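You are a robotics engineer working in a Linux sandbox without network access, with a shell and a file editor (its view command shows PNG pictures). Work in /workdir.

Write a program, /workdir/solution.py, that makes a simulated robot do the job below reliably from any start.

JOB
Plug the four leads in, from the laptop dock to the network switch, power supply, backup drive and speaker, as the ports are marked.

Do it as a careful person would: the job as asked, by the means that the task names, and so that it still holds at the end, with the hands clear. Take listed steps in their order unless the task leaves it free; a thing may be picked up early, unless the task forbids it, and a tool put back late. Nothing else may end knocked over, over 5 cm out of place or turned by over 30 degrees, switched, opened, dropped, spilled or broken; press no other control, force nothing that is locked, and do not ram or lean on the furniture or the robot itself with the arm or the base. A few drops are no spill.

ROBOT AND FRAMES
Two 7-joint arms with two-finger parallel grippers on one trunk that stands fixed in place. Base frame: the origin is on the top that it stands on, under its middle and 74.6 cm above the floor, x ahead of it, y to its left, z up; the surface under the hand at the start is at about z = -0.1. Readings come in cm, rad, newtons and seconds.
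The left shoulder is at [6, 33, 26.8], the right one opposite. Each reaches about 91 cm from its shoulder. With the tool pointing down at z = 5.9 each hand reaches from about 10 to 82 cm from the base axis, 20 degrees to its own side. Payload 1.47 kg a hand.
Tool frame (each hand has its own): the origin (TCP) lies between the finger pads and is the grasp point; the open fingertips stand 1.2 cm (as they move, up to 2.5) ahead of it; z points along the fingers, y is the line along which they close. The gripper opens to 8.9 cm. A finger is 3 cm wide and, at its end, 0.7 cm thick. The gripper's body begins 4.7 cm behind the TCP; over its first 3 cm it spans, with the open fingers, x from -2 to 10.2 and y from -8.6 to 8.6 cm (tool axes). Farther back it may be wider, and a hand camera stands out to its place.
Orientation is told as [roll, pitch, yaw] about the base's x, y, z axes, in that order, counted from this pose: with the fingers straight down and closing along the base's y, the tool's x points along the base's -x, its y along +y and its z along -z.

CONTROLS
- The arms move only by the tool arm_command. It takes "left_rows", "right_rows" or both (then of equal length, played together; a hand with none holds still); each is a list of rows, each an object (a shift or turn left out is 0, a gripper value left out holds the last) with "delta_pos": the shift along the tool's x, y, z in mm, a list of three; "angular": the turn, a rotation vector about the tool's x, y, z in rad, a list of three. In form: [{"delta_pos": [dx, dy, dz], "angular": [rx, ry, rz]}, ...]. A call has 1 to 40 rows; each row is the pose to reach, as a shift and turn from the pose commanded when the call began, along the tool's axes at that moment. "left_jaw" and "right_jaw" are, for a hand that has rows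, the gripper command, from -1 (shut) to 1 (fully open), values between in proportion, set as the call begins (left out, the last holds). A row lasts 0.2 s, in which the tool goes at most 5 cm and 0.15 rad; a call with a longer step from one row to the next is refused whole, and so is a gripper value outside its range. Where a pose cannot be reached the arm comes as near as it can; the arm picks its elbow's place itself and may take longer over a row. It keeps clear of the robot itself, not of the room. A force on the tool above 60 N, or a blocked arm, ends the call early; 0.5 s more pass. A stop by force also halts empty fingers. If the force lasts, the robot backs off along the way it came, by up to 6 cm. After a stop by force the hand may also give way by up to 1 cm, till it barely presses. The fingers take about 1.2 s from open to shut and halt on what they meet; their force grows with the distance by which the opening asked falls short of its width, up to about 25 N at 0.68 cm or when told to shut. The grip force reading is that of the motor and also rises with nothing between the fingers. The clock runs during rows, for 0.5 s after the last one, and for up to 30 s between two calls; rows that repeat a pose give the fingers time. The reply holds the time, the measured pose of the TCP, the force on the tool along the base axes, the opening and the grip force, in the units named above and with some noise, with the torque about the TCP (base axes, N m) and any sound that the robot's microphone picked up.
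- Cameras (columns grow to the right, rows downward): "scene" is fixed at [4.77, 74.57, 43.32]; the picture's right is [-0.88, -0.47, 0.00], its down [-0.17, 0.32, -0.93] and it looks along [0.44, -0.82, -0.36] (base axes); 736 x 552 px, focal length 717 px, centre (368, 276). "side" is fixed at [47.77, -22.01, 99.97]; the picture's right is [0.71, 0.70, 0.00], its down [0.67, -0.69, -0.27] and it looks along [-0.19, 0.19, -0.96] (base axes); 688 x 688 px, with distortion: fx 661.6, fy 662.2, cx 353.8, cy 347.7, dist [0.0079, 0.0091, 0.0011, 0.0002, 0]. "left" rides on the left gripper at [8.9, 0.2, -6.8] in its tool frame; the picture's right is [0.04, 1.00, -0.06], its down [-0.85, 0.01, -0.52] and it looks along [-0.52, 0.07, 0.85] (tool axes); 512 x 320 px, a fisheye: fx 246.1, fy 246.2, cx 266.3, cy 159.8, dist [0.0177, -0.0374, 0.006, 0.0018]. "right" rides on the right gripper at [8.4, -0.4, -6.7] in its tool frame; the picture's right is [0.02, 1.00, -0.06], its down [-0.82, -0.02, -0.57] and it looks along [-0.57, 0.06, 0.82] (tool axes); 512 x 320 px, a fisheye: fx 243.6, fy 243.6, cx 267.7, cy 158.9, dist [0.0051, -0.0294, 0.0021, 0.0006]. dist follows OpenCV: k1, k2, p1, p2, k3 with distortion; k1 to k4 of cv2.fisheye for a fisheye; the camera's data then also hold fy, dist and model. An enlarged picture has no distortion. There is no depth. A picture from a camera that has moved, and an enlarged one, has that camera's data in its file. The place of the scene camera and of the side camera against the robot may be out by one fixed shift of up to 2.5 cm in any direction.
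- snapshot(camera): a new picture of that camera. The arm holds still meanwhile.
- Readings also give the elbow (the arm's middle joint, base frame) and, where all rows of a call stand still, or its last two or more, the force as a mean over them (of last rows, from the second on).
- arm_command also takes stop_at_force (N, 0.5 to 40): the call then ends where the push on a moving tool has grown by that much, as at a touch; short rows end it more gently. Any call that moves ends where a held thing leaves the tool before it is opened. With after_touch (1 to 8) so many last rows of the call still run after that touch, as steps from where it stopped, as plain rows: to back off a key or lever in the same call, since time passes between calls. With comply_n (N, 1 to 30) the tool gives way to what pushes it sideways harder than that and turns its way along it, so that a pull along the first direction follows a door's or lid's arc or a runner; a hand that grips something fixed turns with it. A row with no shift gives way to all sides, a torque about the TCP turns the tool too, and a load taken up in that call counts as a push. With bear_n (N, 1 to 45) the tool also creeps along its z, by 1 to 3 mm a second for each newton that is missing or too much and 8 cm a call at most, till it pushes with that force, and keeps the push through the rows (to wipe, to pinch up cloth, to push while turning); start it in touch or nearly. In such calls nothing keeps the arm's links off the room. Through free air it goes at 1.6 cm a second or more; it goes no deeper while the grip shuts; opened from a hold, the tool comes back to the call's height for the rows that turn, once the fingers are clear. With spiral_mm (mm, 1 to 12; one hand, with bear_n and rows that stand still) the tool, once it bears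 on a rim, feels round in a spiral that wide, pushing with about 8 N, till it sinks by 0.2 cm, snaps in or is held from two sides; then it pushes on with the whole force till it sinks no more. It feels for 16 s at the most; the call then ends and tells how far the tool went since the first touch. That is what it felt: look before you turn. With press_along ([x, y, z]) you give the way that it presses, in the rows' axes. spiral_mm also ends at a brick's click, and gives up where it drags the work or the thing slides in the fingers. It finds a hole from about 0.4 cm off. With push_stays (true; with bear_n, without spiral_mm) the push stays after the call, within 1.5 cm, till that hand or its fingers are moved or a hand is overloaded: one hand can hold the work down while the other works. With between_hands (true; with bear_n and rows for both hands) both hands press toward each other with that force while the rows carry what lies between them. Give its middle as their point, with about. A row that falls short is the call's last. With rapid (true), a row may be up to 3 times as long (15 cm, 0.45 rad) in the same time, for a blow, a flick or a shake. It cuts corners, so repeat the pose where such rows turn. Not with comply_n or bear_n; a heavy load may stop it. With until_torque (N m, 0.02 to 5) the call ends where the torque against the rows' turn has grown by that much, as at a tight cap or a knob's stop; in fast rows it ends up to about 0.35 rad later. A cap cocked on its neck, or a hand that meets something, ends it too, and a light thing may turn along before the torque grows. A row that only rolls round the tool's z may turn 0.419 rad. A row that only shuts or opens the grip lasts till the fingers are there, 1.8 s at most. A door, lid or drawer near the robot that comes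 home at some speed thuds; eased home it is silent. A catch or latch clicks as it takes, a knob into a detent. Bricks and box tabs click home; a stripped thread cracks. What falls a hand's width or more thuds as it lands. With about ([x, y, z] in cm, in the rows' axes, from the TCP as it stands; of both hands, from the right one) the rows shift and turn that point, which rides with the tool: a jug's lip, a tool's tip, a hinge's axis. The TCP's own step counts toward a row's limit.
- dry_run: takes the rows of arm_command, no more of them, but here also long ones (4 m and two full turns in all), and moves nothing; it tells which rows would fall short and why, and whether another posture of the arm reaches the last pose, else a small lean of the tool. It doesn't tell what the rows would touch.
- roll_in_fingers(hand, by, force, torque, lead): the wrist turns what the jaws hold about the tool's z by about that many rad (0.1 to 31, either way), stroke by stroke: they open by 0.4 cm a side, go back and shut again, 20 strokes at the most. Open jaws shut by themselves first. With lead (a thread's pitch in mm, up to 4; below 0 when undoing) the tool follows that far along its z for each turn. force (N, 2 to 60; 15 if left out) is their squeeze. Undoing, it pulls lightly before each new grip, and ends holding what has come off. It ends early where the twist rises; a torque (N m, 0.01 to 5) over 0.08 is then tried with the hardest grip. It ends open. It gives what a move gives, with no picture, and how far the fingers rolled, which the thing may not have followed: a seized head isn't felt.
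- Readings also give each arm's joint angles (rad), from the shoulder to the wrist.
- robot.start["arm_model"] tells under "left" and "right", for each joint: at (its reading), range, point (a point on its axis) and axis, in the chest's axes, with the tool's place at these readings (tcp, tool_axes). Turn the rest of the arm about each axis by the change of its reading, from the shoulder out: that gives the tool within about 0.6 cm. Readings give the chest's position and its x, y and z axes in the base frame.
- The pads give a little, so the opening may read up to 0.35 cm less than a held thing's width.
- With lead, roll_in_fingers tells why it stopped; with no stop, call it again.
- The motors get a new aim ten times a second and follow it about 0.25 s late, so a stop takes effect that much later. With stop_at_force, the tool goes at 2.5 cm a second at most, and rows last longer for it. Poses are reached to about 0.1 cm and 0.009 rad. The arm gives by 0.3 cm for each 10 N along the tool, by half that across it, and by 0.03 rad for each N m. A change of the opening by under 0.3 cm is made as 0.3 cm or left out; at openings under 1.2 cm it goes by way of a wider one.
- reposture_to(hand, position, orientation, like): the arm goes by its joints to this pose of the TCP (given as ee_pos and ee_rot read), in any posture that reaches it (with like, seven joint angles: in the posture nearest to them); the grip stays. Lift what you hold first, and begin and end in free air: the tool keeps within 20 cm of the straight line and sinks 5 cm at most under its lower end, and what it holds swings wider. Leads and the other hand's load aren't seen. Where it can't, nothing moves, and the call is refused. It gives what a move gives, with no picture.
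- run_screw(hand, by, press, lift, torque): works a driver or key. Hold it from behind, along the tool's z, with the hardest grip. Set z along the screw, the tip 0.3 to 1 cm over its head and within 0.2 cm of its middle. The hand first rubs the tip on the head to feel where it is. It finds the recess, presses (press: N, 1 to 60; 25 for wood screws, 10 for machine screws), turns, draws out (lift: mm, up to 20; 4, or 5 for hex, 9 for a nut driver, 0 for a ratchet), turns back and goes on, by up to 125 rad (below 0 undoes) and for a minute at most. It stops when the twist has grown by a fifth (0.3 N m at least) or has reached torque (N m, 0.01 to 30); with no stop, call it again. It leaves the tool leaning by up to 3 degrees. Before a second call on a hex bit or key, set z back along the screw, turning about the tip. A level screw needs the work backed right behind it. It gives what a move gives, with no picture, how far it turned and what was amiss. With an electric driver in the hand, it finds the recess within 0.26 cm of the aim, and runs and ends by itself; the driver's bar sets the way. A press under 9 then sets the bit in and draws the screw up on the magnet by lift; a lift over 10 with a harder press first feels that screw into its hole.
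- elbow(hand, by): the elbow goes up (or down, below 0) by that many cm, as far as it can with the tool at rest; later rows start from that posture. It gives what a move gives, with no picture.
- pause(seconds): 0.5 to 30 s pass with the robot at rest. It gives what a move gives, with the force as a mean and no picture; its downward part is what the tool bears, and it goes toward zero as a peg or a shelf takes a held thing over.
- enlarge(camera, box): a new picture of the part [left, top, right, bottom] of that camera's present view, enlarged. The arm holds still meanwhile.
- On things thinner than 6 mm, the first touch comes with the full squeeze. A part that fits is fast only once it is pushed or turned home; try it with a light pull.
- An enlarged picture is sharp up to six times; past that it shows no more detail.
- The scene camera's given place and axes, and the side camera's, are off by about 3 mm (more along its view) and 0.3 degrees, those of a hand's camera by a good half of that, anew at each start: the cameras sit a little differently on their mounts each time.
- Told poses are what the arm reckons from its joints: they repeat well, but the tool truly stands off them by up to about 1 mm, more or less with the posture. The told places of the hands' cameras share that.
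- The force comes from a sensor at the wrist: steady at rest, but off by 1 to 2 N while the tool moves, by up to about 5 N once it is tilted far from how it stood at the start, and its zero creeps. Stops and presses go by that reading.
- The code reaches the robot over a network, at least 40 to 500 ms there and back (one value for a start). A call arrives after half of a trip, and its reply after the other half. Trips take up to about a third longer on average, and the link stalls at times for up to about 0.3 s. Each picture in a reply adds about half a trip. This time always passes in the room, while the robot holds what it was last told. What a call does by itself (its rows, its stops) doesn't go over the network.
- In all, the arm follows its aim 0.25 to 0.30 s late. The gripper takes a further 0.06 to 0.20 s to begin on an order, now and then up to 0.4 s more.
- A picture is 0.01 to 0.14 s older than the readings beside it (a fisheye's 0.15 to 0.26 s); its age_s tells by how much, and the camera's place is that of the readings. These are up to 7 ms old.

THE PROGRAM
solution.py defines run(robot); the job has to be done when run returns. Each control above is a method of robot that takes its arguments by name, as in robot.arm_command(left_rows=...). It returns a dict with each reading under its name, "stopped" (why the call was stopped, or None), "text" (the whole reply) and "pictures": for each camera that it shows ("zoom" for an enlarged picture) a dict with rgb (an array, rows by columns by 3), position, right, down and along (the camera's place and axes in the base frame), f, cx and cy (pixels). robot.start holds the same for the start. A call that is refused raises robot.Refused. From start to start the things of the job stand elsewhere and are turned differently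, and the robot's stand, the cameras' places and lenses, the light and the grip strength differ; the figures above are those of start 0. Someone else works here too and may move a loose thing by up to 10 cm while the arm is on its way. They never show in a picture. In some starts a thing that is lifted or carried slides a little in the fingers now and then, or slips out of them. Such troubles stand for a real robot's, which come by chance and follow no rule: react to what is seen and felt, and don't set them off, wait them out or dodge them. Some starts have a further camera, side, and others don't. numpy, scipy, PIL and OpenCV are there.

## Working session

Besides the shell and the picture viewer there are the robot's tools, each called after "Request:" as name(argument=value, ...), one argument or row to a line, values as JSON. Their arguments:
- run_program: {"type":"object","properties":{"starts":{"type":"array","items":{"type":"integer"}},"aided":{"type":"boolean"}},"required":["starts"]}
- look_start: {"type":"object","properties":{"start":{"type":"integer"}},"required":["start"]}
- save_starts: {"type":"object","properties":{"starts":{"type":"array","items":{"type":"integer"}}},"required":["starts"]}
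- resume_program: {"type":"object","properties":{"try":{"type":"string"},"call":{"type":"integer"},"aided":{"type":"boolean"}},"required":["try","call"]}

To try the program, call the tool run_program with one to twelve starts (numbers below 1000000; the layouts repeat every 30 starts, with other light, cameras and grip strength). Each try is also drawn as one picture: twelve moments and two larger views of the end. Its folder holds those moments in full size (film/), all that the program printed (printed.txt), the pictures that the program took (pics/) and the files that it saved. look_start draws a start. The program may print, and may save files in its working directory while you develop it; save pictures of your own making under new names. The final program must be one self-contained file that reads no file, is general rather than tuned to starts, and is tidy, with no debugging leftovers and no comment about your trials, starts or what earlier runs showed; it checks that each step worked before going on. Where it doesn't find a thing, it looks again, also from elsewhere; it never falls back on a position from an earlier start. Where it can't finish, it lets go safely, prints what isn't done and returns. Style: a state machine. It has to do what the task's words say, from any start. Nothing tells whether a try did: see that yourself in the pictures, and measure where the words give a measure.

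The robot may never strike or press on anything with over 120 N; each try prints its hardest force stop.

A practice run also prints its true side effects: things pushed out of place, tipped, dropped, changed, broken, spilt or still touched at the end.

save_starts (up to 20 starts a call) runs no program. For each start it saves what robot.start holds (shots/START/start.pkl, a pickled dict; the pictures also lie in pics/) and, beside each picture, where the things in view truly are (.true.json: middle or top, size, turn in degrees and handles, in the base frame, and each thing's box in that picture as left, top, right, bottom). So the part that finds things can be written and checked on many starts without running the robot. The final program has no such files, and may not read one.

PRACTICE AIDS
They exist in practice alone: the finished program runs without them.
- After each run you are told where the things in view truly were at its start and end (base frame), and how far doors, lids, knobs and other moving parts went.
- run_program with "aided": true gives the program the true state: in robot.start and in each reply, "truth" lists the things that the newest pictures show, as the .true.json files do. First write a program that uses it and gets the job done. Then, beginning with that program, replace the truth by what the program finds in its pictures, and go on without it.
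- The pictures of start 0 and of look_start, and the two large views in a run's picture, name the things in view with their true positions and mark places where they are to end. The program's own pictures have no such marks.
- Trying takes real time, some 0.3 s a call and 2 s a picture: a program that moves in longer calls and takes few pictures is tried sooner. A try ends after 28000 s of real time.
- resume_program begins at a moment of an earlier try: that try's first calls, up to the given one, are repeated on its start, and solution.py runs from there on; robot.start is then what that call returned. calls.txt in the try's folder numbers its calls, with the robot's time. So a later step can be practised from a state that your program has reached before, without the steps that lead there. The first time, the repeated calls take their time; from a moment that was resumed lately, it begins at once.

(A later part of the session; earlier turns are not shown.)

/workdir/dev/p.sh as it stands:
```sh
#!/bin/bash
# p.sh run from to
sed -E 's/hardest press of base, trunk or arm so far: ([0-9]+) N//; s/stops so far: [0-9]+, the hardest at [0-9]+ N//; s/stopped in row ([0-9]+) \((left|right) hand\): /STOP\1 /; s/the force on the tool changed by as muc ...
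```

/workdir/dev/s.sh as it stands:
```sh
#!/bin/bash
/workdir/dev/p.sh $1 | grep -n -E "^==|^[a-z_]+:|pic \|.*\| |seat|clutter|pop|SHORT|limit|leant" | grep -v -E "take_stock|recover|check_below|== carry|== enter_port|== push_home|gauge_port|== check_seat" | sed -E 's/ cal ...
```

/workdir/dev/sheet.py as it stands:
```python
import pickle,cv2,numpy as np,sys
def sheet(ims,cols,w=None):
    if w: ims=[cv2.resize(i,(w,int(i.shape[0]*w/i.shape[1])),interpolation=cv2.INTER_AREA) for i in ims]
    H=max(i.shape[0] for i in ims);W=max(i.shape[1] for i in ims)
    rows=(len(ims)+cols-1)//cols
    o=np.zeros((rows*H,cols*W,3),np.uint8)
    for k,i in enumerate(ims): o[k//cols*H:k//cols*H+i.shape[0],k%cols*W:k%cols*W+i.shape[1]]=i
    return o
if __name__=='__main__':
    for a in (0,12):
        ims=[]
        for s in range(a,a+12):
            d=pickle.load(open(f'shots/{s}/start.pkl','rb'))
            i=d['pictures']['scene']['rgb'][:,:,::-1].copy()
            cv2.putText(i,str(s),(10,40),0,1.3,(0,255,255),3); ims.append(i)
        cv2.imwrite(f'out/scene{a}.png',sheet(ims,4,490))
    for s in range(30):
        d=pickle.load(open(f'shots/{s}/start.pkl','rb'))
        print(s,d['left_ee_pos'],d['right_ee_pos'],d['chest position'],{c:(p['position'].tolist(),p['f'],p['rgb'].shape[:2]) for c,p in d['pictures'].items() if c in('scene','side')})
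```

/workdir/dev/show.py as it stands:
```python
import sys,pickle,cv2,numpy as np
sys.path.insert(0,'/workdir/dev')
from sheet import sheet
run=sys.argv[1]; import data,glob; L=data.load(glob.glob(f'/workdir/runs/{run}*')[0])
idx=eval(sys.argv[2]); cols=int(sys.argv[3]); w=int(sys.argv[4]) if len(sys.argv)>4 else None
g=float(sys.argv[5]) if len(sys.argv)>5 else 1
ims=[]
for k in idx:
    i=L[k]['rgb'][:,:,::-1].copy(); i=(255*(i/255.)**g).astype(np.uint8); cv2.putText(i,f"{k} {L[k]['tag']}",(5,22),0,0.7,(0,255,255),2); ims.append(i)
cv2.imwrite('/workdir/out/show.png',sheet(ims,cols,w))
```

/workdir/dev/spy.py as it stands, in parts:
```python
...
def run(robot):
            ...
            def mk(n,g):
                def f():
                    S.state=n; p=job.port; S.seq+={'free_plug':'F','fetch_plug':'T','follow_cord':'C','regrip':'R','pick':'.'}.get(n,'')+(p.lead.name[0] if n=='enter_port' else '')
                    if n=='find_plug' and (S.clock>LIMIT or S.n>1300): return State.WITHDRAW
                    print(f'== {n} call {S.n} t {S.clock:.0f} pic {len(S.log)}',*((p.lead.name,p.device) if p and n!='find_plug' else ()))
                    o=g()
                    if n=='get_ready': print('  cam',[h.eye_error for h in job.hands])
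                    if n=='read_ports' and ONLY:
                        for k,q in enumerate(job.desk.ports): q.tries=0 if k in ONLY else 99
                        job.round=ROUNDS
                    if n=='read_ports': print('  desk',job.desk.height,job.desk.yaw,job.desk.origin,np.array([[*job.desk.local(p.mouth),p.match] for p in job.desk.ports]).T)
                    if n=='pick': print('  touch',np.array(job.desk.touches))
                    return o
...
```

View /workdir/out/show.png

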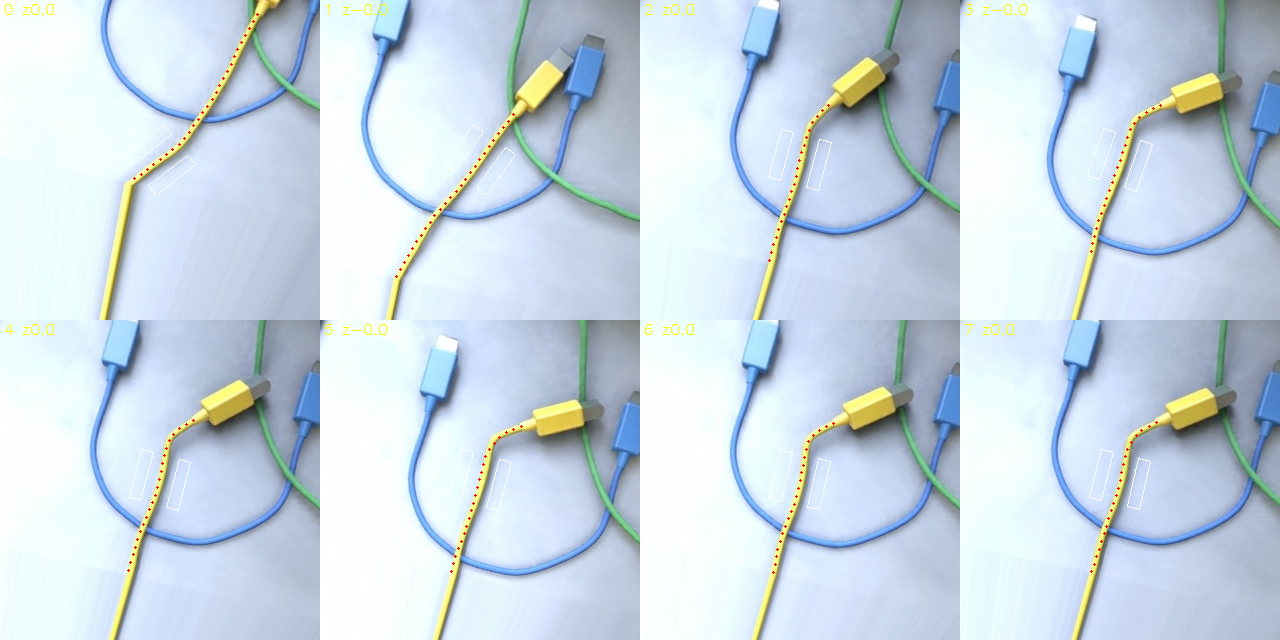

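```bash
cd /workdir && dev/p.sh 051_239 162 180 | cut -c1-120;  dev/p.sh 051_239 201 216 | cut -c1-120; dev/p.sh 051_239 261 276 | cut -c1-120; dev/p.sh 051_239 293 310 | cut -c1-120; python dev/show.py 051_start239 "[44,53,73,81,96,117]" 3 440 1.2
```

```text
== free_plug call 129 t 204 pic 44 network laptop dock
 130 r [ 24.88 -23.03 27.98] [ 0. 0. -0.01] [-0.1 0.4 0.4] 8.84 E-24 J2.3,-1.3
 131 l [30.53 1.84 23.36] [-0. 0. -0.21] [-0.4 0.8 0.3] 8.88 E29 J1.8,-1.5 left SHORT: row 11 (row 11: joint 1 at its en
 132 l [30.59 1.77 23.41] [-0.01 -0. -0.21] [-0.3 1. 0. ] 8.88 E29 J1.8,-1.5 left SHORT: row 2 (row 2: joint 1 at its en
 pic | 44 | n [31.25 -1.44] -0.51 m0.97
 134 l [28.94 39.08 27.87] [-0.01 -0.01 -0. ] [0.1 0.5 0.1] 8.88 E54 J2.3,-1.5
 137 r [20.08 5.6 5.63] [ 0. -0. -0.91] [0. 0.3 0.5] 1.41 E-8 J2.0,-1.2
 138 r [20.09 5.61 5.66] [ 0. -0. -0.91] [0.1 0.3 0.5] 1.41 E-8 J2.0,-1.2
 139 r [20.29 5.77 2.83] [ 0. -0.01 -0.92] [-0.1 0.1 0.3] 1.41 g7.0 E-8 J2.0,-1.1
 140 r [20.2 5.75 2. ] [ 0. 0. -0.91] [-0.5 0.3 0.9] 1.41 g3.5 E-8 J2.0,-1.1 STOP11 touch
 141 r [20.21 5.75 2.01] [ 0. 0. -0.92] [-0.2 0.2 0.7] 1.41 E-8 J2.0,-1.1
 142 r [20.2 5.71 2.09] [ 0. 0. -0.92] [-0.4 0.1 0.4] 0.36 E-8 J2.0,-1.1
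 143 r [20.31 6.88 2.32] [-0. 0. -0.23] [ 0.3 -0.4 0.3] 0.36 g8 E-8 J1.9,-1.0
 144 r [20.31 6.87 2.32] [-0. 0. -0.23] [ 0.1 -0.3 0.3] 1.55 E-8 J1.9,-1.0
 145 r [20.3 6.81 7.27] [-0. 0. -0.23] [0.2 0.4 0.2] 1.55 E-9 J1.9,-1.1
== take_stock call 145 t 239 pic 45 network laptop dock
== find_plug call 145 t 239 pic 45
 146 r [ 25.09 -23.04 27.99] [ 0. -0. 0.] [0. 0.3 0.2] 8.88 E-25 J2.3,-1.3
 147 l [34.42 8.93 24.46] [ 0. 0. -0.23] [-0.3 0.6 0.2] 8.88 E33 J1.8,-1.3
== free_plug call 163 t 266 pic 53 network laptop dock
 164 r [ 24.95 -22.9 28. ] [-0. 0. -0.] [-0.2 0.4 -0.2] 8.88 E-24 J2.3,-1.3
 165 l [30.46 1.75 23.46] [-0.01 -0. -0.22] [-0.8 0.8 0.4] 8.88 E29 J1.8,-1.4 left SHORT: row 11 (row 11: joint 1 at its
 166 l [30.43 1.64 23.52] [-0.01 -0.01 -0.21] [-0.3 0.9 -0.2] 8.88 E30 J1.8,-1.4 left SHORT: row 2 (row 2: joint 1 at it
 pic | 53 | n [30.83 -1.56] -0.72 m0.97
 168 l [29.01 39.04 27.98] [ 0. -0.01 -0. ] [-0.5 0.7 -0.3] 8.88 E54 J2.3,-1.5
 171 r [26.41 2.05 5.8 ] [-0. -0. -0.62] [-0.1 0.2 0.2] 1.36 E-8 J2.0,-1.1
 172 r [26.4 2.06 5.82] [ 0. -0. -0.62] [-0.1 0.2 0.3] 1.36 E-8 J2.0,-1.1
 173 r [26.31 2. 2.75] [ 0. 0. -0.62] [-0.2 0.3 0.6] 1.36 g7.0 E-8 J2.0,-1.0
 174 r [26.31 2.04 1.99] [ 0. 0. -0.62] [-0.4 0.5 0.7] 1.41 g3.5 E-8 J2.0,-1.0 STOP10 touch
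 175 r [26.31 2.03 2. ] [ 0. 0. -0.62] [-0.2 0.5 0.4] 1.36 E-8 J2.0,-1.0
 176 r [26.3 2.05 2.09] [ 0. -0.01 -0.62] [-0.2 0.2 0.5] 0.36 E-8 J2.0,-1.0
 177 r [27.62 4.98 2.33] [-0. 0. -0.24] [-0.1 0.1 0.4] 0.36 g8 E-7 J1.8,-1.0
 178 r [27.62 4.99 2.33] [-0. 0. -0.24] [-0.2 0.1 0.3] 1.55 E-7 J1.8,-1.0
 179 r [27.62 5. 7.35] [-0. 0. -0.24] [-0.2 0.2 -0.1] 1.55 E-8 J1.8,-1.1
== take_stock call 179 t 301 pic 54 network laptop dock
== free_plug call 218 t 359 pic 73 network laptop dock
 219 r [ 25.07 -23.08 28. ] [-0. 0. 0.01] [0.3 0.1 0.1] 8.88 E-24 J2.3,-1.3
 220 l [32.36 3.36 23.14] [-0. 0. -0.23] [-0.1 0.5 -0.1] 8.88 E29 J1.7,-1.3
 pic | 73 | n [32.04 1.5 ] -0.93 m0.96
 224 l [27.22 5.11 5.7 ] [ 0. -0.01 -0.26] [-0.1 0.6 0.2] 1.41 E30 J2.2,-1.0
 225 l [27.23 5.11 5.71] [ 0. -0.01 -0.26] [0. 0.6 0.3] 1.41 E30 J2.2,-1.0
 226 l [27.23 5.17 2.7 ] [ 0. 0. -0.26] [-0.2 0.6 0. ] 1.41 g7.0 E30 J2.3,-1.1
 227 l [27.26 5.12 1.99] [ 0. 0. -0.26] [-0.2 0.7 0.4] 1.41 g3.5 E30 J2.3,-1.1 STOP10 touch
 228 l [27.28 5.13 2.07] [-0. 0. -0.26] [-0.2 0.7 0.1] 1.41 E30 J2.3,-1.1
 229 l [27.29 5.12 2.07] [-0. 0. -0.26] [0. 0.7 0.1] 0.32 E30 J2.3,-1.1
 230 l [28.98 4.64 2.31] [ 0. 0. -0.24] [-0.1 0.3 -0.1] 0.32 g8 E30 J2.2,-1.1
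 231 l [28.98 4.64 2.31] [ 0. 0. -0.24] [-0.2 0.3 -0.1] 1.51 E30 J2.2,-1.1
 232 l [28.98 4.64 7.3 ] [ 0. 0. -0.24] [-0.2 0.7 0.2] 1.51 E31 J2.2,-1.2
== take_stock call 232 t 389 pic 74 network laptop dock
== find_plug call 232 t 389 pic 74
 233 l [34.43 9.04 24.53] [ 0. 0. -0.23] [ 0.1 0.3 -0.4] 8.88 E36 J1.9,-1.4
== sight_plug call 247 t 409 pic 81 network laptop dock
 248 r [34.22 -3.41 10.9 ] [-0. -0. -1.25] [0.1 0.1 0.2] 8.88 E-9 J1.9,-1.2
 pic | 81 | n [32.49 0.09] -1.30 m0.62
 250 r [33.9 -3.54 10.88] [-0. -0. -1.3] [ 0.1 -0.1 0. ] 8.88 E-9 J1.9,-1.2
 pic | 82 | n [32.48 0.12] -1.31 m0.62
 252 r [32.59 1.26 8.85] [ 0. 0. -1.31] [ 0.1 -0.3 0.1] 8.88 E-7 J1.8,-1.2
 pic | 83 | n [32.84 -0.11] -1.18 m0.57
 254 r [33.51 0.09 9.68] [ 0. 0. -0.38] [ 0.1 0. -0.4] 8.88 E-10 J1.8,-1.1
 pic | 84 | n [32.8 0.13] -1.22 m0.85
 clutter 0.20
== pick call 255 t 421 pic 85 network laptop dock
 256 r [32.57 0.72 5.77] [ 0. -0. -1.22] [0.4 0. 0. ] 2.52 E-7 J1.9,-1.1
 257 r [32.57 0.72 5.76] [ 0. -0. -1.22] [0.3 0.1 0.1] 2.52 E-7 J1.9,-1.1
 258 r [32.59 0.73 2.72] [ 0. -0. -1.22] [-0.1 0.1 -0.1] 2.52 g7.0 E-6 J1.9,-1.1
 259 r [32.59 0.78 1.98] [-0.01 -0. -1.22] [-0.2 0. 0.2] 2.52 g3.5 E-6 J1.9,-1.1 STOP10 touch
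 260 r [32.6 0.78 1.98] [-0.01 -0. -1.22] [-0.2 0. 0. ] 2.52 E-6 J1.9,-1.1
 261 r [32.61 0.71 2.02] [-0.01 0. -1.22] [-0.1 -0.1 0.4] 1.72 E-6 J1.9,-1.1
pick: the fingers shut to 1.72 cm
```

View /workdir/out/show.png

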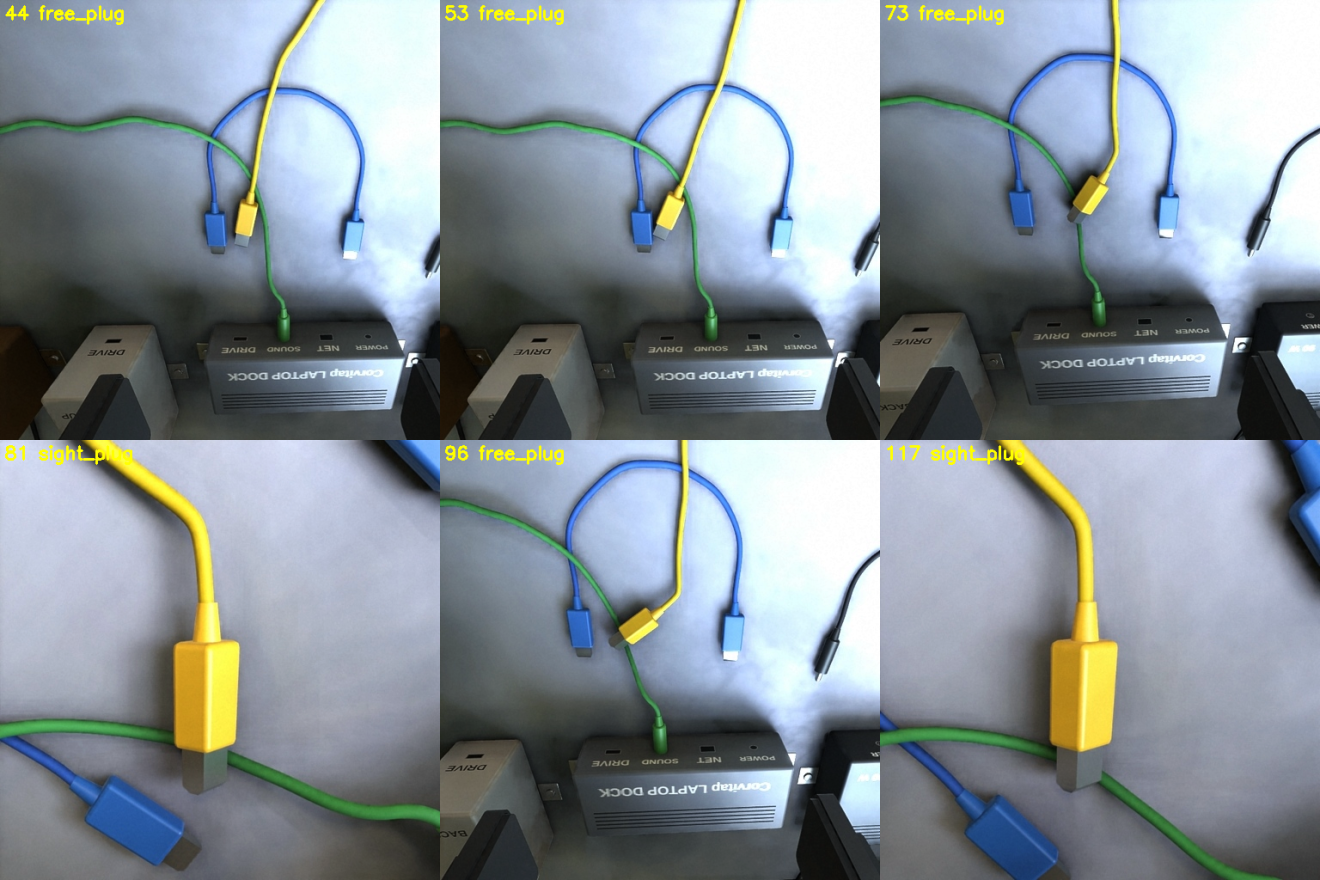

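```bash
cd /workdir && python dev/holds.py 051_233 0,1,2,3,4,5,6,7; dev/s.sh 051_233 | grep -E "== (free_plug)|clutter" | head -8 | cut -c1-70; grep -h -A8 "^== pick" runs/05[01]*/trace.txt | awk '/^== pick/{n=$9; c=0; next} {c++} c==6{for(i=1;i<=NF;i++) if($i ~ /^E-?[0-9]/) print n, $(i-1)}' | sort | uniq -c | awk '{printf "%s:%s×%s ", $2,$3,$1}'
```

```text
42: clutter 0.00
81: clutter 0.01
120: clutter 1.51
121:== free_plug c94 p33 power laptop dock
147: clutter 1.51
148:== free_plug c114 p40 power laptop dock
174: clutter 1.51
175:== free_plug c134 p47 power laptop dock
drive:1.67×8 drive:1.68×14 drive:1.69×5 drive:1.7×2 drive:1.71×3 drive:1.72×6 drive:1.73×4 network:1.47×7 network:1.48×20 network:1.51×7 network:1.52×2 network:1.53×2 network:1.72×1 network:1.81×1 network:1.85×2 network:1.89×2 network:1.91×1 network:2.48×1 power:1.15×2 power:1.16×5 power:1.17×3 power:1.18×2 power:1.19×1 power:1.2×21 power:1.21×7 power:1.22×2 sound:0.67×2 sound:0.68×5 sound:0.71×2 sound:0.72×2 sound:1.15×1 sound:1.17×1 sound:1.18×1 sound:1.19×2 sound:1.2×11 sound:1.21×4 sound:1.22×1 sound:1.94×1 sound:1.96×2 sound:1.99×2 sound:2.03×1 sound:2.04×1 sound:b-3×2 sound:g3.5×1 
```

View /workdir/out/show.png

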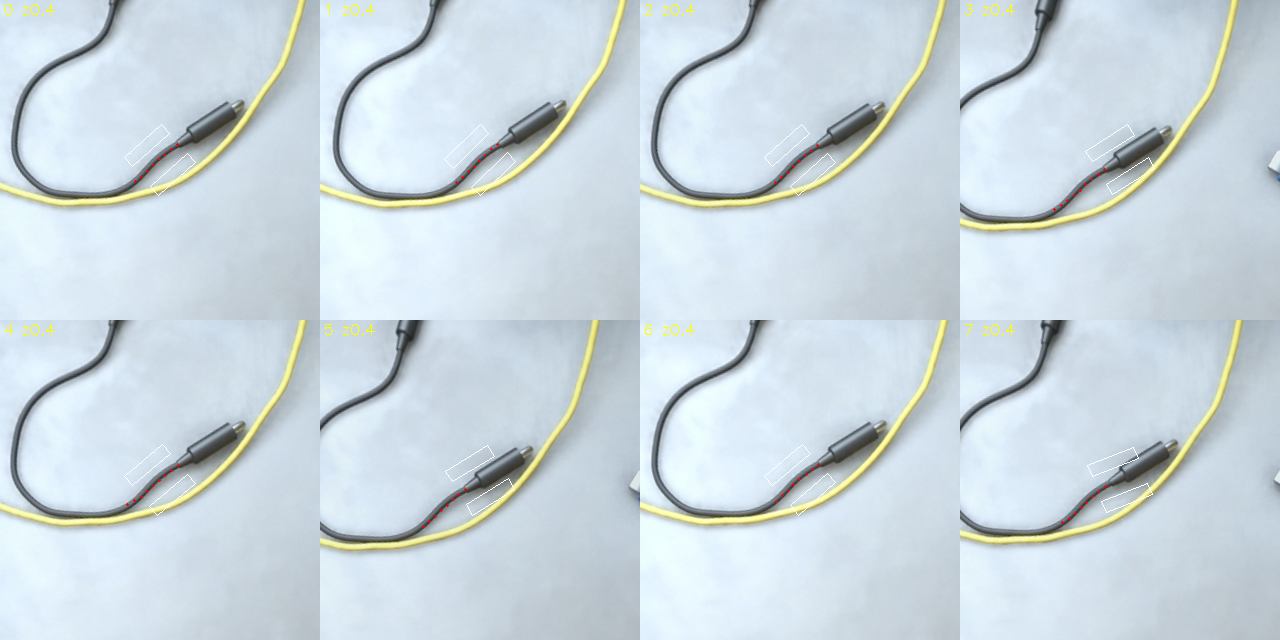

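```bash
cd /workdir && dev/s.sh 051_232 | grep -E "== (free_plug|follow|regrip|pick)|^[0-9]+:[a-z_]+:|pop" | sed -E 's/ (network|power|drive|sound) (laptop dock)/ \1 D/; s/free_plug/F/; s/follow_cord/C/; s/the network lead //' | cut -c1-52 | paste - - - | head -30; grep -n -i "force" runs/051_start232/trace.txt | cut -c1-200; python dev/holds.py 051_232 0,1,2,3,4,5,6,7
```

```text
38:== F c43 p23 network network switch	73:== pick c72 p32 network network switch	130:== C c121 p47 network D
135:== F c128 p50 network D	145:F: caught on the way	187:== C c177 p67 network D
192:== F c184 p70 network D	202:F: caught on the way	230:== F c218 p82 network D
234:F: there is no room to take the network lead	274:== F c256 p98 network D	278:F: there is no room to take the network lead
318:== F c294 p114 network D	322:F: there is no room to take the network lead	362:== C c333 p131 network D
367:== F c340 p134 network D	373:F: the fingers came down on something	406:== F c372 p151 power D
435:== pick c396 p158 power D	480:== pick c429 p169 power power supply	518:== pick c456 p176 drive D
554:== pick c481 p182 drive backup drive	593:== pick c509 p189 sound D	628:== pick c533 p194 sound speaker
649:== regrip c548 p195 sound speaker	734:== C c612 p217 network D	739:== F c619 p220 network D
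749:F: caught on the way	791:== F c667 p236 network D	794:F: there is no room to take the network lead
834:== F c704 p252 network D	837:F: there is no room to take the network lead	876:== C c741 p268 network D
881:== F c748 p271 network D	891:F: caught on the way	929:== F c791 p282 network D
938:F: there is no room to take the network lead	993:== F c848 p302 network D	1004:F: there is no room to take the network lead
1059:== F c907 p322 network D	1068:F: there is no room to take the network lead	1110:== C c953 p340 network D
1116:== F c962 p344 network D	1124:F: there is no room to take the network lead	1201:== C c1025 p370 network D
1207:== F c1034 p374 network D	1210:F: there is no room to take the network lead	1251:== C c1073 p392 network D
1257:== F c1082 p396 network D	1267:F: caught on the way	1276: 1099 l [41.22 16.98 10.9 ] [ 0.09 0. -0.62] [ 
1293:== F c1114 p406 network D	1296:F: there is no room to take the network lead	1327:== regrip c1133 p413 power D
1332:regrip: the fingers shut to 0.0 cm	1340:== regrip c1142 p414 power power supply	1399:== F c1194 p434 network D
1402:F: there is no room to take the network lead	1446:== F c1235 p454 network D	1449:F: there is no room to take the network lead
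44:    51 l [44.82 23.53  2.33] [0.   0.   0.44] [-0.2 -0.1  0.9] 2.48 g3.5  E41 J2.0,-0.9 stopped in row 12 (left hand): the force on the tool changed by as much as was asked; the commanded pose now 
77:    76 l [38.93 32.34  2.33] [0.   0.01 0.41] [0.2 0.  0.2] 2.52 g3.5  E46 J2.3,-0.8 stopped in row 10 (left hand): the force on the tool changed by as much as was asked; the commanded pose now lie
85:    81 l [-1.08 -0.07  0.06] [0.   0.   0.02] [0.1 0.1 0. ] 1.53 g3.5  E48 J2.0,-1.0 stopped in row 13 (left hand): the force on the tool changed by as much as was asked; the commanded pose now lie
89:    84 l [ 0.05 -0.01  0.06] [0.   0.01 0.01] [-0.9  -0.09 -0.3 ] 1.5 g3.5  E48 J2.0,-1.1 stopped in row 6 (left hand): the force on the tool changed by as much as was asked; the commanded pose now
141:    136 l [44.02 14.88  2.34] [ 0.01  0.   -1.05] [0.3 0.  0.5] 1.36 g3.5  E39 J1.9,-1.3 stopped in row 11 (left hand): the force on the tool changed by as much as was asked; the commanded pose no
144:    139 l [35.79 17.17  3.39] [-0.   -0.   -1.19] [ 0.2 -0.3  2.1] 0.31 g8  E43 J2.3,-1.2 stopped in row 30 (left hand): the force on the tool changed by as much as was asked; the commanded pose n
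198:    192 l [42.93 16.14  2.32] [-0.    0.   -1.07] [-0.1  0.   0.6] 1.36 g3.5  E41 J2.0,-1.2 stopped in row 11 (left hand): the force on the tool changed by as much as was asked; the commanded pose
201:    195 l [35.17 18.51  3.42] [ 0.   -0.01 -1.19] [ 0.8 -0.1  1.3] 0.37 g8  E44 J2.4,-1.2 stopped in row 29 (left hand): the force on the tool changed by as much as was asked; the commanded pose n
372:    347 l [46.21  9.77  3.51] [ 0.   -0.01 -0.9 ] [0.4 0.3 1.6] 1.43 g7.0  E34 J1.7,-1.3 stopped in row 22 (left hand): the force on the tool changed by as much as was asked; the commanded pose no
412:    380 l [44.76 22.67  2.33] [-0.    0.   -1.15] [0.  0.7 1. ] 1.43 g3.5  E45 J2.0,-1.2 stopped in row 11 (left hand): the force on the tool changed by as much as was asked; the commanded pose no
439:    400 l [34.49  4.77  2.34] [0.   0.   0.55] [0.4 0.6 0.7] 2.21 g3.5  E30 J2.0,-1.1 stopped in row 10 (left hand): the force on the tool changed by as much as was asked; the commanded pose now l
447:    405 l [-0.71  0.01  0.05] [-0.    0.    0.01] [0.31 0.8  0.7 ] 1.16 g3.5  E31 J1.6,-1.3 stopped in row 11 (left hand): the force on the tool changed by as much as was asked; the commanded pose
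451:    408 l [0.19 0.   0.08] [-0.    0.01  0.01] [ 2.08 -1.43 -0.8 ] 1.19 g3.5  E30 J1.5,-1.4 stopped in row 2 (left hand): the force on the tool changed by as much as was asked; the commanded pose 
484:    433 l [44.49 14.93  2.34] [-0.01  0.    0.13] [0.5 0.3 0.9] 2.18 g3.5  E36 J1.9,-1.0 stopped in row 10 (left hand): the force on the tool changed by as much as was asked; the commanded pose no
492:    438 l [-0.41 -0.04  0.01] [ 0.   -0.    0.01] [-0.09  0.5  -0.3 ] 1.16 g3.5  E38 J1.9,-1.1 stopped in row 16 (left hand): the force on the tool changed by as much as was asked; the commanded p
496:    441 l [ 0.21 -0.04  0.01] [0.01 0.01 0.01] [-0.99  0.61  1.9 ] 1.16 g3.5  E38 J1.8,-1.1 stopped in row 6 (left hand): the force on the tool changed by as much as was asked; the commanded pose 
522:    460 r [ 39.46 -11.68   2.34] [-0.    0.01 -1.11] [ 0.  -0.7  0.3] 2.65 g3.5  E-9 J2.0,-1.0 stopped in row 11 (right hand): the force on the tool changed by as much as was asked; the commanded 
530:    465 r [-0.63  0.01  0.04] [ 0.   -0.    0.01] [ 0.29 -0.4  -0.5 ] 1.73 g3.5  E-11 J1.6,-1.1 stopped in row 14 (right hand): the force on the tool changed by as much as was asked; the commanded
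534:    468 r [0.06 0.02 0.07] [-0.01  0.01  0.02] [-1.5  -0.28  1.8 ] 1.73 g3.5  E-11 J1.5,-1.1 stopped in row 5 (right hand): the force on the tool changed by as much as was asked; the commanded pos
558:    485 r [ 31.85 -19.97   2.35] [ 0.   -0.   -1.14] [ 0.1 -0.2  0.4] 2.69 g3.5  E-13 J2.5,-0.8 stopped in row 9 (right hand): the force on the tool changed by as much as was asked; the commanded 
566:    490 r [-0.81 -0.    0.05] [0.   0.   0.02] [ 1.6  -0.02 -0.7 ] 1.67 g3.5  E-16 J1.9,-1.0 stopped in row 11 (right hand): the force on the tool changed by as much as was asked; the commanded po
571:    494 r [ 0.05 -0.    0.1 ] [-0.    0.01  0.02] [-1.5  -0.18  1.4 ] 1.67 g3.5  E-15 J1.8,-1.0 stopped in row 4 (right hand): the force on the tool changed by as much as was asked; the commanded 
597:    513 r [42.57 -0.55  2.36] [ 0.   -0.01 -0.98] [ 0.6 -0.5  0.2] 2.21 g3.5  E-7 J1.5,-1.2 stopped in row 10 (right hand): the force on the tool changed by as much as was asked; the commanded pos
605:    518 r [-0.76  0.01 -0.02] [0.   0.   0.01] [ 0.2  0.3 -0.7] 1.19 g3.5  E-10 J1.4,-1.2 stopped in row 18 (right hand): the force on the tool changed by as much as was asked; the commanded pose 
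609:    521 r [0.18 0.   0.  ] [0.   0.01 0.02] [-0.7  -0.29 -0.5 ] 1.19 g3.5  E-10 J1.4,-1.2 stopped in row 4 (right hand): the force on the tool changed by as much as was asked; the commanded pose n
632:    537 r [ 38.32 -28.34   2.43] [ 0.   -0.07  0.36] [0.6 0.3 0.3] 2.04 g3.5  E-23 J2.4,-0.6 stopped in row 11 (right hand): the force on the tool changed by as much as was asked; the commanded po
640:    542 r [-1.09  0.04 -0.08] [ 0.   -0.07  0.01] [ 0.59 -0.41 -0.9 ] 0.71 g3.5  E-23 J2.2,-0.8 stopped in row 15 (right hand): the force on the tool changed by as much as was asked; the commanded
643:    544 r [-0.1   0.05  0.08] [-0.01 -0.07  0.01] [1.31 0.48 0.5 ] 0.71 g3.5  E-23 J2.1,-0.8 stopped in row 3 (right hand): the force on the tool changed by as much as was asked; the commanded pos
656:    555 r [-0.33  0.04 -0.04] [ 0.   -0.25  0.01] [ 0.39 -0.51 -0.8 ] 0.61 g3.5  E-21 J2.4,-0.7 stopped in row 4 (right hand): the force on the tool changed by as much as was asked; the commanded 
660:    558 r [-0.08  0.02 -0.08] [ 0.   -0.24  0.01] [-0.  -0.2 -0.7] 0.61 g3.5  E-21 J2.4,-0.7 stopped in row 6 (right hand): the force on the tool changed by as much as was asked; the commanded pos
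745:    627 l [44.97  9.93  2.34] [ 0.    0.   -0.39] [-0.2  0.9  1.2] 1.33 g3.5  E34 J1.8,-1.2 stopped in row 11 (left hand): the force on the tool changed by as much as was asked; the commanded pose
748:    630 l [38.54  7.42  4.45] [ 0.   -0.01 -0.38] [3.  0.9 0.5] 0.24 g8  E33 J2.0,-1.2 stopped in row 22 (left hand): the force on the tool changed by as much as was asked; the commanded pose now 
887:    756 l [43.4   9.83  2.33] [ 0.    0.   -0.39] [0.3 0.6 0.9] 1.36 g3.5  E34 J1.8,-1.2 stopped in row 10 (left hand): the force on the tool changed by as much as was asked; the commanded pose no
890:    759 l [37.01  9.89  4.41] [-0.   -0.   -0.38] [3.7 0.5 0.2] 0.24 g8  E35 J2.1,-1.1 stopped in row 21 (left hand): the force on the tool changed by as much as was asked; the commanded pose now 
893:    760 l [37.37  9.93  6.81] [ 0.   -0.01 -0.38] [ 4.   0.4 -1. ] 0.24 g6  E36 J2.1,-1.2 stopped in row 5 (left hand): the force on the tool changed by as much as was asked; the commanded pose no
901:    766 l [40.62 16.69 14.75] [ 0.18 -0.04  0.06] [-0.1  0.1  0.1] 8.87  E36 J1.9,-1.3 stopped in row 4 (left hand): the force on the tool passed its limit at 72 N (the readings are from after the
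1263:    1090 l [44.65  9.72  2.35] [-0.    0.   -0.31] [0.1 1.1 0.9] 1.36 g3.5  E34 J1.8,-1.3 stopped in row 11 (left hand): the force on the tool changed by as much as was asked; the commanded pose 
1266:    1093 l [36.96 10.79  4.33] [ 0.    0.   -1.07] [ 4.1  1.2 -0.5] 0.24 g8  E37 J2.1,-1.3 stopped in row 23 (left hand): the force on the tool changed by as much as was asked; the commanded pose
1269:    1094 l [37.21 10.85  5.44] [ 0.01  0.   -1.06] [ 5.5  1.  -1.8] 0.24 g6  E37 J2.1,-1.3 stopped in row 3 (left hand): the force on the tool changed by as much as was asked; the commanded pose 
1274:    1097 l [40.64 13.    7.96] [ 0.07  0.02 -0.92] [ 8.7  4.4 -6. ] 6.53  E38 J2.0,-1.3 stopped in row 3 (left hand): the force on the tool passed its limit at 68 N (the readings are from after t
1276:    1099 l [41.22 16.98 10.9 ] [ 0.09  0.   -0.62] [ 0.2  0.7 -0.1] 8.57  E40 J2.1,-1.3 heard: pop, thud stopped in row 5 (left hand): the force on the tool passed its limit at 80 N (the readings
1346:    1148 l [-0.28 -0.06  0.01] [-0.   -0.13  0.01] [-0.18  1.1   0.3 ] 0.68 g3.5  E42 J2.2,-1.1 stopped in row 4 (left hand): the force on the tool changed by as much as was asked; the commanded 
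1351:    1152 l [0.05 0.01 0.07] [ 0.   -0.11  0.01] [-0.57  1.71  0.  ] 0.68 g3.5  E42 J2.1,-1.1 stopped in row 5 (left hand): the force on the tool changed by as much as was asked; the commanded pos
```

View /workdir/out/show.png

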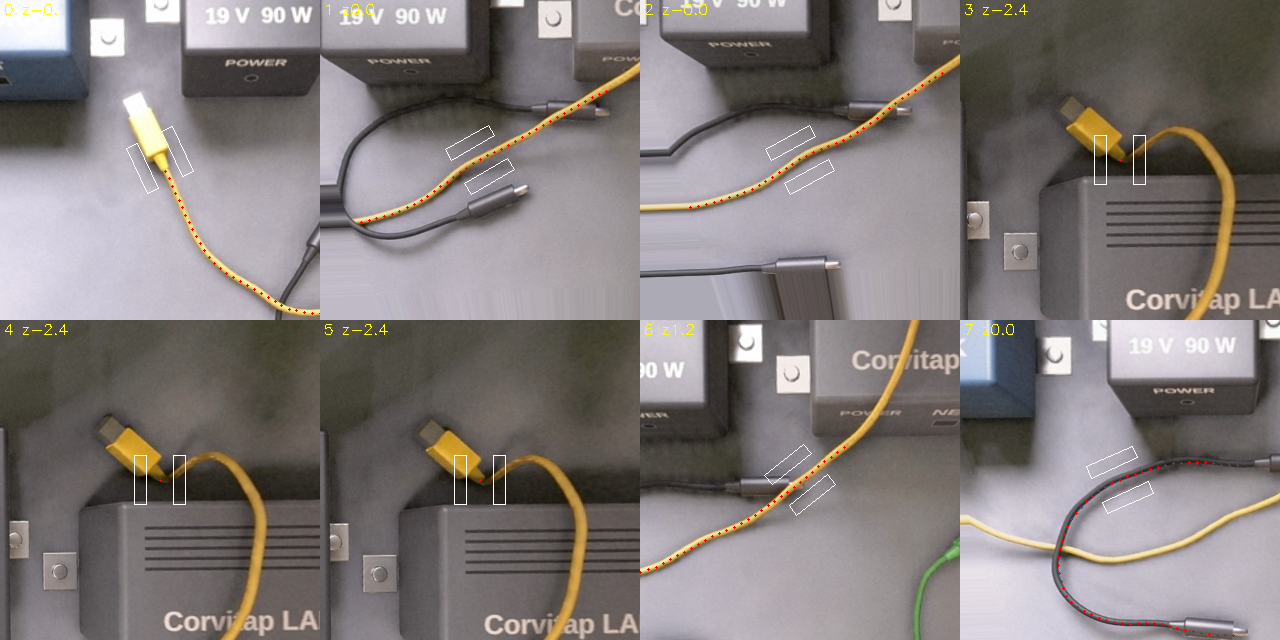

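```bash
cd /workdir && dev/p.sh 051_232 94 135 | grep -v "^ pic | [0-9]*$" | cut -c1-125; ls -d runs/*start202; r=$(ls -d runs/*start202 | tail -1 | sed 's/.*\///; s/start//'); dev/s.sh $r | grep -n -B1 -A9 "n \[ *6[0-9]" | head -24 | cut -c1-110; python dev/show.py 051_start232 "range(37,45)" 4 330 0.8
```

```text
 seat network -0.04
== take_stock call 88 t 157 pic 33 network network switch
== find_plug call 88 t 157 pic 33
 89 l [37.27 4.92 24.94] [-0. -0.01 0.02] [0. 0. 0.1] 8.87 E30 J1.6,-1.4
 91 l [37.17 28.19 24.97] [0. 0. 0.01] [ 0.1 -0.1 -0.1] 8.87 E48 J2.1,-1.4
 93 l [46.52 6.16 26.52] [ 0. -0.13 0.02] [0.7 0.2 0. ] 8.87 E30 J1.4,-1.7 left SHORT: row 8 (row 8: joint 1, 6 at its end; s
 94 l [46.52 6.19 26.53] [ 0. -0.13 0.02] [ 0.6 0.1 -0.1] 8.87 E30 J1.4,-1.7 left SHORT: row 2 (row 2: joint 1, 6 at its end;
 96 l [51.64 30.37 26.26] [-0. -0. 0.02] [ 0.2 -0.3 0.2] 8.87 E43 J1.4,-1.6
 98 l [30.04 6.98 26.1 ] [-0. -0. 0.02] [ 0. -0.1 0.1] 8.87 E33 J1.9,-1.3
 100 l [30.06 26.06 26.17] [0.01 0. 0.01] [ 0.1 -0.2 0.3] 8.87 E49 J2.3,-1.4
 102 l [53.89 7.11 16.34] [-0. -0.14 -1.4 ] [-0.2 -0.2 0.7] 8.87 E30 J1.1,-1.6 left SHORT: row 14 (row 14: joint 1 at its end
 103 l [53.96 7.19 16.27] [-0. -0.14 -1.4 ] [ 0.2 -0.2 0.6] 8.87 E30 J1.1,-1.6 left SHORT: row 2 (row 2: joint 1 at its end; 
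 105 l [56.18 33.91 15.56] [-0. -0. -1.56] [ 0.3 -0.1 0.1] 8.87 E45 J1.3,-1.5
 107 l [53.17 7.15 17.71] [-0. -0.13 -0.26] [ 0.5 0.2 -0.1] 8.87 E30 J1.3,-1.7 left SHORT: row 13 (row 13: joint 1, 6 at its 
 108 l [53.11 7.15 17.75] [-0.01 -0.14 -0.26] [0. 0.4 0.2] 8.87 E30 J1.3,-1.6 left SHORT: row 2 (row 2: joint 1, 6 at its end
 110 l [55.14 32.38 18.36] [0. 0. 0.02] [ 0. -0.3 0. ] 8.87 E44 J1.4,-1.5
 112 l [47.69 16.17 26.27] [0. 0. 0.02] [ 0.2 -0.3 0. ] 8.87 E36 J1.4,-1.6
 114 l [47.59 17.33 26.31] [0. 0. 0.02] [0.2 0. 0. ] 8.87 E37 J1.5,-1.6
 116 l [29.07 38.96 28.02] [ 0. -0. -0.] [ 0.5 -0.3 -0.1] 8.87 E54 J2.3,-1.5
 117 r [42.33 -6.12 25.61] [0. 0. 0.01] [-0.1 -0.5 -0.3] 8.87 E-12 J1.4,-1.6
 119 r [ 25.1 -23.02 27.97] [0. 0. 0.] [ 0.2 -0.5 -0.3] 8.87 E-18 J2.3,-1.4
 120 l [41.28 40.28 25.71] [0. 0. 0.01] [-0.2 -0.2 -0.1] 8.87 E51 J1.9,-1.5
== follow_cord call 121 t 213 pic 47 network laptop dock
 122 l [41.52 32.25 22.88] [0. 0. 0.01] [0.3 0.2 0.1] 8.87 E47 J2.0,-1.3
 124 l [47.44 13.21 22.93] [-0. -0. 0.02] [ 0.3 -0.1 0. ] 8.87 E34 J1.4,-1.5
 126 l [49.35 8.89 22.88] [-0. -0. 0.02] [ 0.5 -0.1 0.2] 8.87 E30 J1.2,-1.7 left SHORT: row 3 (row 3: joint 1, 6 at its end; 
 127 l [49.42 8.88 22.84] [-0.01 -0.01 0.02] [ 0.5 0.3 -0.2] 8.87 E30 J1.2,-1.6 left SHORT: row 2 (row 2: joint 1, 6 at its e
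== free_plug call 128 t 222 pic 50 network laptop dock
runs/038_start202
16-79:== find_plug c71 p26
17:93: pic | 32 | n [60.31 -2.77] 0.21 m0.76
18:94: pic | 33 | n [60.21 -2.91] 0.10 m0.63
19-123: pic | 42 | s [42.84 -1.1 ] -1.00 m0.91
20-124:== sight_plug c112 p43 network laptop dock
21:126: pic | 43 | n [60.22 -3.01] 0.03 m0.79
22-127: clutter 0.02
23-128:== pick c114 p44 network laptop dock
24-149: seat network -0.24
25-151:== find_plug c130 p45
26-155: pic | 45 | p [41.25 14.1 ] -1.23 m0.88 | p [46.89 9.35] -1.63 m0.78
27-156: pic | 46 | p [41.59 14.3 ] -1.19 m0.85
28-157: pic | 47 | p [47.15 9.34] -1.67 m0.75
29-159:== free_plug c136 p48 power laptop dock
30-161: pic | 48 | p [41.19 14.16] -1.22 m0.79 | p [46.84 9.39] -1.64 m0.76 | p [61.23 32.34] 2.97 m0.72
```

View /workdir/out/show.png

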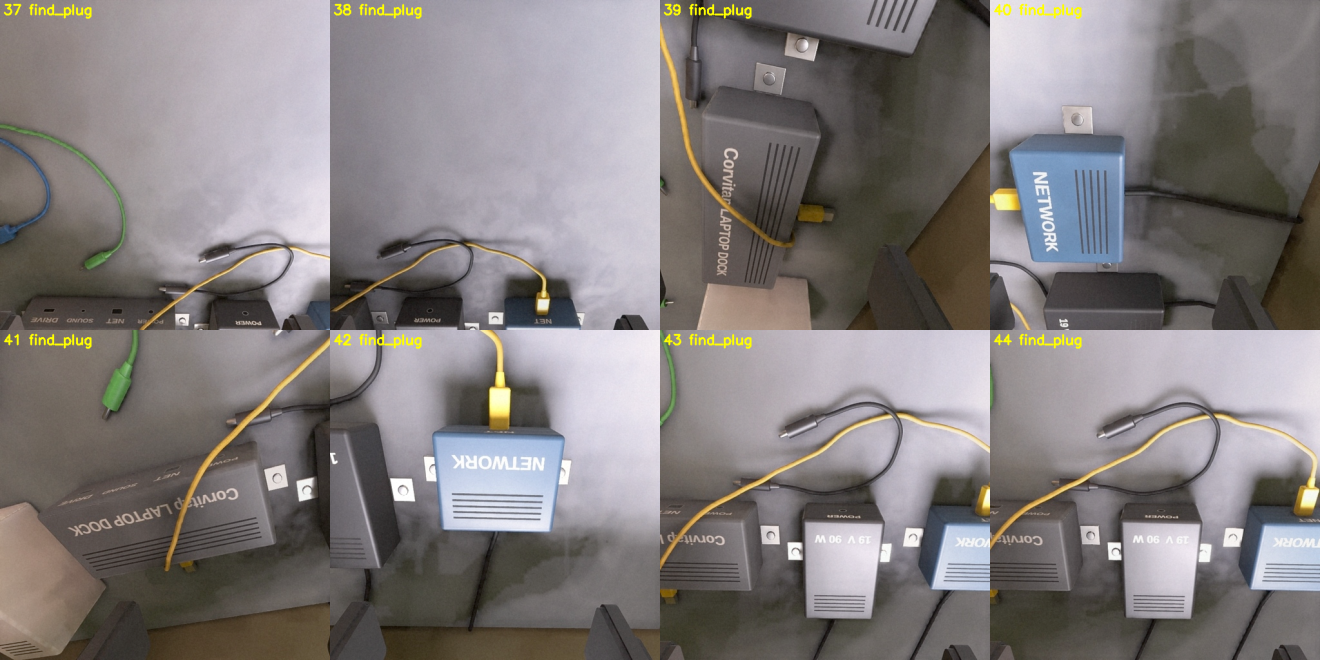

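```bash
cd /workdir && dev/p.sh 051_232 887 903 | cut -c1-135;  dev/p.sh 051_232 1263 1279 | cut -c1-135; python dev/show.py 051_start232 "[271,272,396,397]" 4 330 0.8
```

```text
 756 l [43.4 9.83 2.33] [ 0. 0. -0.39] [0.3 0.6 0.9] 1.36 g3.5 E34 J1.8,-1.2 STOP10 touch
 757 l [43.4 9.83 2.34] [ 0. 0. -0.39] [0.3 0.5 0.7] 1.36 E34 J1.8,-1.2
 758 l [43.38 9.84 2.43] [ 0. 0. -0.39] [0.2 0.6 0.5] 0.24 E34 J1.8,-1.2
 759 l [37.01 9.89 4.41] [-0. -0. -0.38] [3.7 0.5 0.2] 0.24 g8 E35 J2.1,-1.1 STOP21 touch
free_plug: the network lead caught on the way
== recover call 759 t 1408 pic 272 network laptop dock
 760 l [37.37 9.93 6.81] [ 0. -0.01 -0.38] [ 4. 0.4 -1. ] 0.24 g6 E36 J2.1,-1.2 STOP5 touch
 761 l [37.52 9.98 6.71] [ 0. -0.01 -0.38] [ 2.7 1.4 -0.5] 1.36 E36 J2.1,-1.2
 762 l [38.44 10.31 10.82] [ 0.01 -0.03 -0.37] [ 31.4 1.7 -26.9] 1.43 E36 J2.0,-1.3
== take_stock call 762 t 1414 pic 272 network laptop dock
== find_plug call 762 t 1414 pic 272
 763 l [39.66 11.38 9.53] [ 0.04 -0.04 -0.34] [ 18.9 16.8 -14.5] 8.4 E36 J2.0,-1.2 left SHORT: row 1 (row 1: the arm can't take that po
 764 l [40.5 14. 13.54] [ 0.23 -0.03 0.02] [ 10.7 2.9 -12.5] 8.67 E33 J1.9,-1.4 STOP5 the arm was blocked
 pic | 272
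 766 l [40.62 16.69 14.75] [ 0.18 -0.04 0.06] [-0.1 0.1 0.1] 8.87 E36 J1.9,-1.3 STOP4 the force on the tool passed its limit at 72 N (t
 pic | 273
 768 l [46.26 6.14 24.26] [ 0.02 -0.13 0.02] [0.3 1. 0.2] 8.87 E30 J1.4,-1.6 left SHORT: row 6 (row 6: joint 1, 6 at its end; short by 
 1090 l [44.65 9.72 2.35] [-0. 0. -0.31] [0.1 1.1 0.9] 1.36 g3.5 E34 J1.8,-1.3 STOP11 touch
 1091 l [44.64 9.69 2.42] [-0. 0. -0.31] [0. 1. 0.4] 1.36 E34 J1.8,-1.3
 1092 l [44.64 9.7 2.42] [-0. 0. -0.31] [-0.1 1.2 0.4] 0.24 E34 J1.8,-1.3
 1093 l [36.96 10.79 4.33] [ 0. 0. -1.07] [ 4.1 1.2 -0.5] 0.24 g8 E37 J2.1,-1.3 STOP23 touch
free_plug: the network lead caught on the way
== recover call 1093 t 1980 pic 397 network laptop dock
 1094 l [37.21 10.85 5.44] [ 0.01 0. -1.06] [ 5.5 1. -1.8] 0.24 g6 E37 J2.1,-1.3 STOP3 touch
 1095 l [37.6 11.02 5.32] [ 0. 0. -1.06] [ 6.2 1.5 -1.9] 1.36 E38 J2.1,-1.3
 1096 l [38.31 11.32 9.08] [ 0.02 0. -1.04] [ 40. 3.6 -33.4] 0.92 E38 J2.1,-1.3
== take_stock call 1096 t 1987 pic 397 network laptop dock
== find_plug call 1096 t 1987 pic 397
 1097 l [40.64 13. 7.96] [ 0.07 0.02 -0.92] [ 8.7 4.4 -6. ] 6.53 E38 J2.0,-1.3 STOP3 the force on the tool passed its limit at 68 N (th
 pic | 397
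 1099 l [41.22 16.98 10.9 ] [ 0.09 0. -0.62] [ 0.2 0.7 -0.1] 8.57 E40 J2.1,-1.3 heard: pop, thud STOP5 the force on the tool passed its
 pic | 398
 1101 l [46.74 5.59 24.09] [ 0.01 -0.12 -0.1 ] [-0.1 1. 0. ] 8.87 E30 J1.4,-1.7 left SHORT: row 7 (row 7: joint 1, 6 at its end; short 
 1102 l [46.72 5.6 24.23] [ 0.01 -0.13 -0.09] [0.1 1.2 0. ] 8.87 E30 J1.4,-1.7 left SHORT: row 2 (row 2: joint 1, 6 at its end; short b
```

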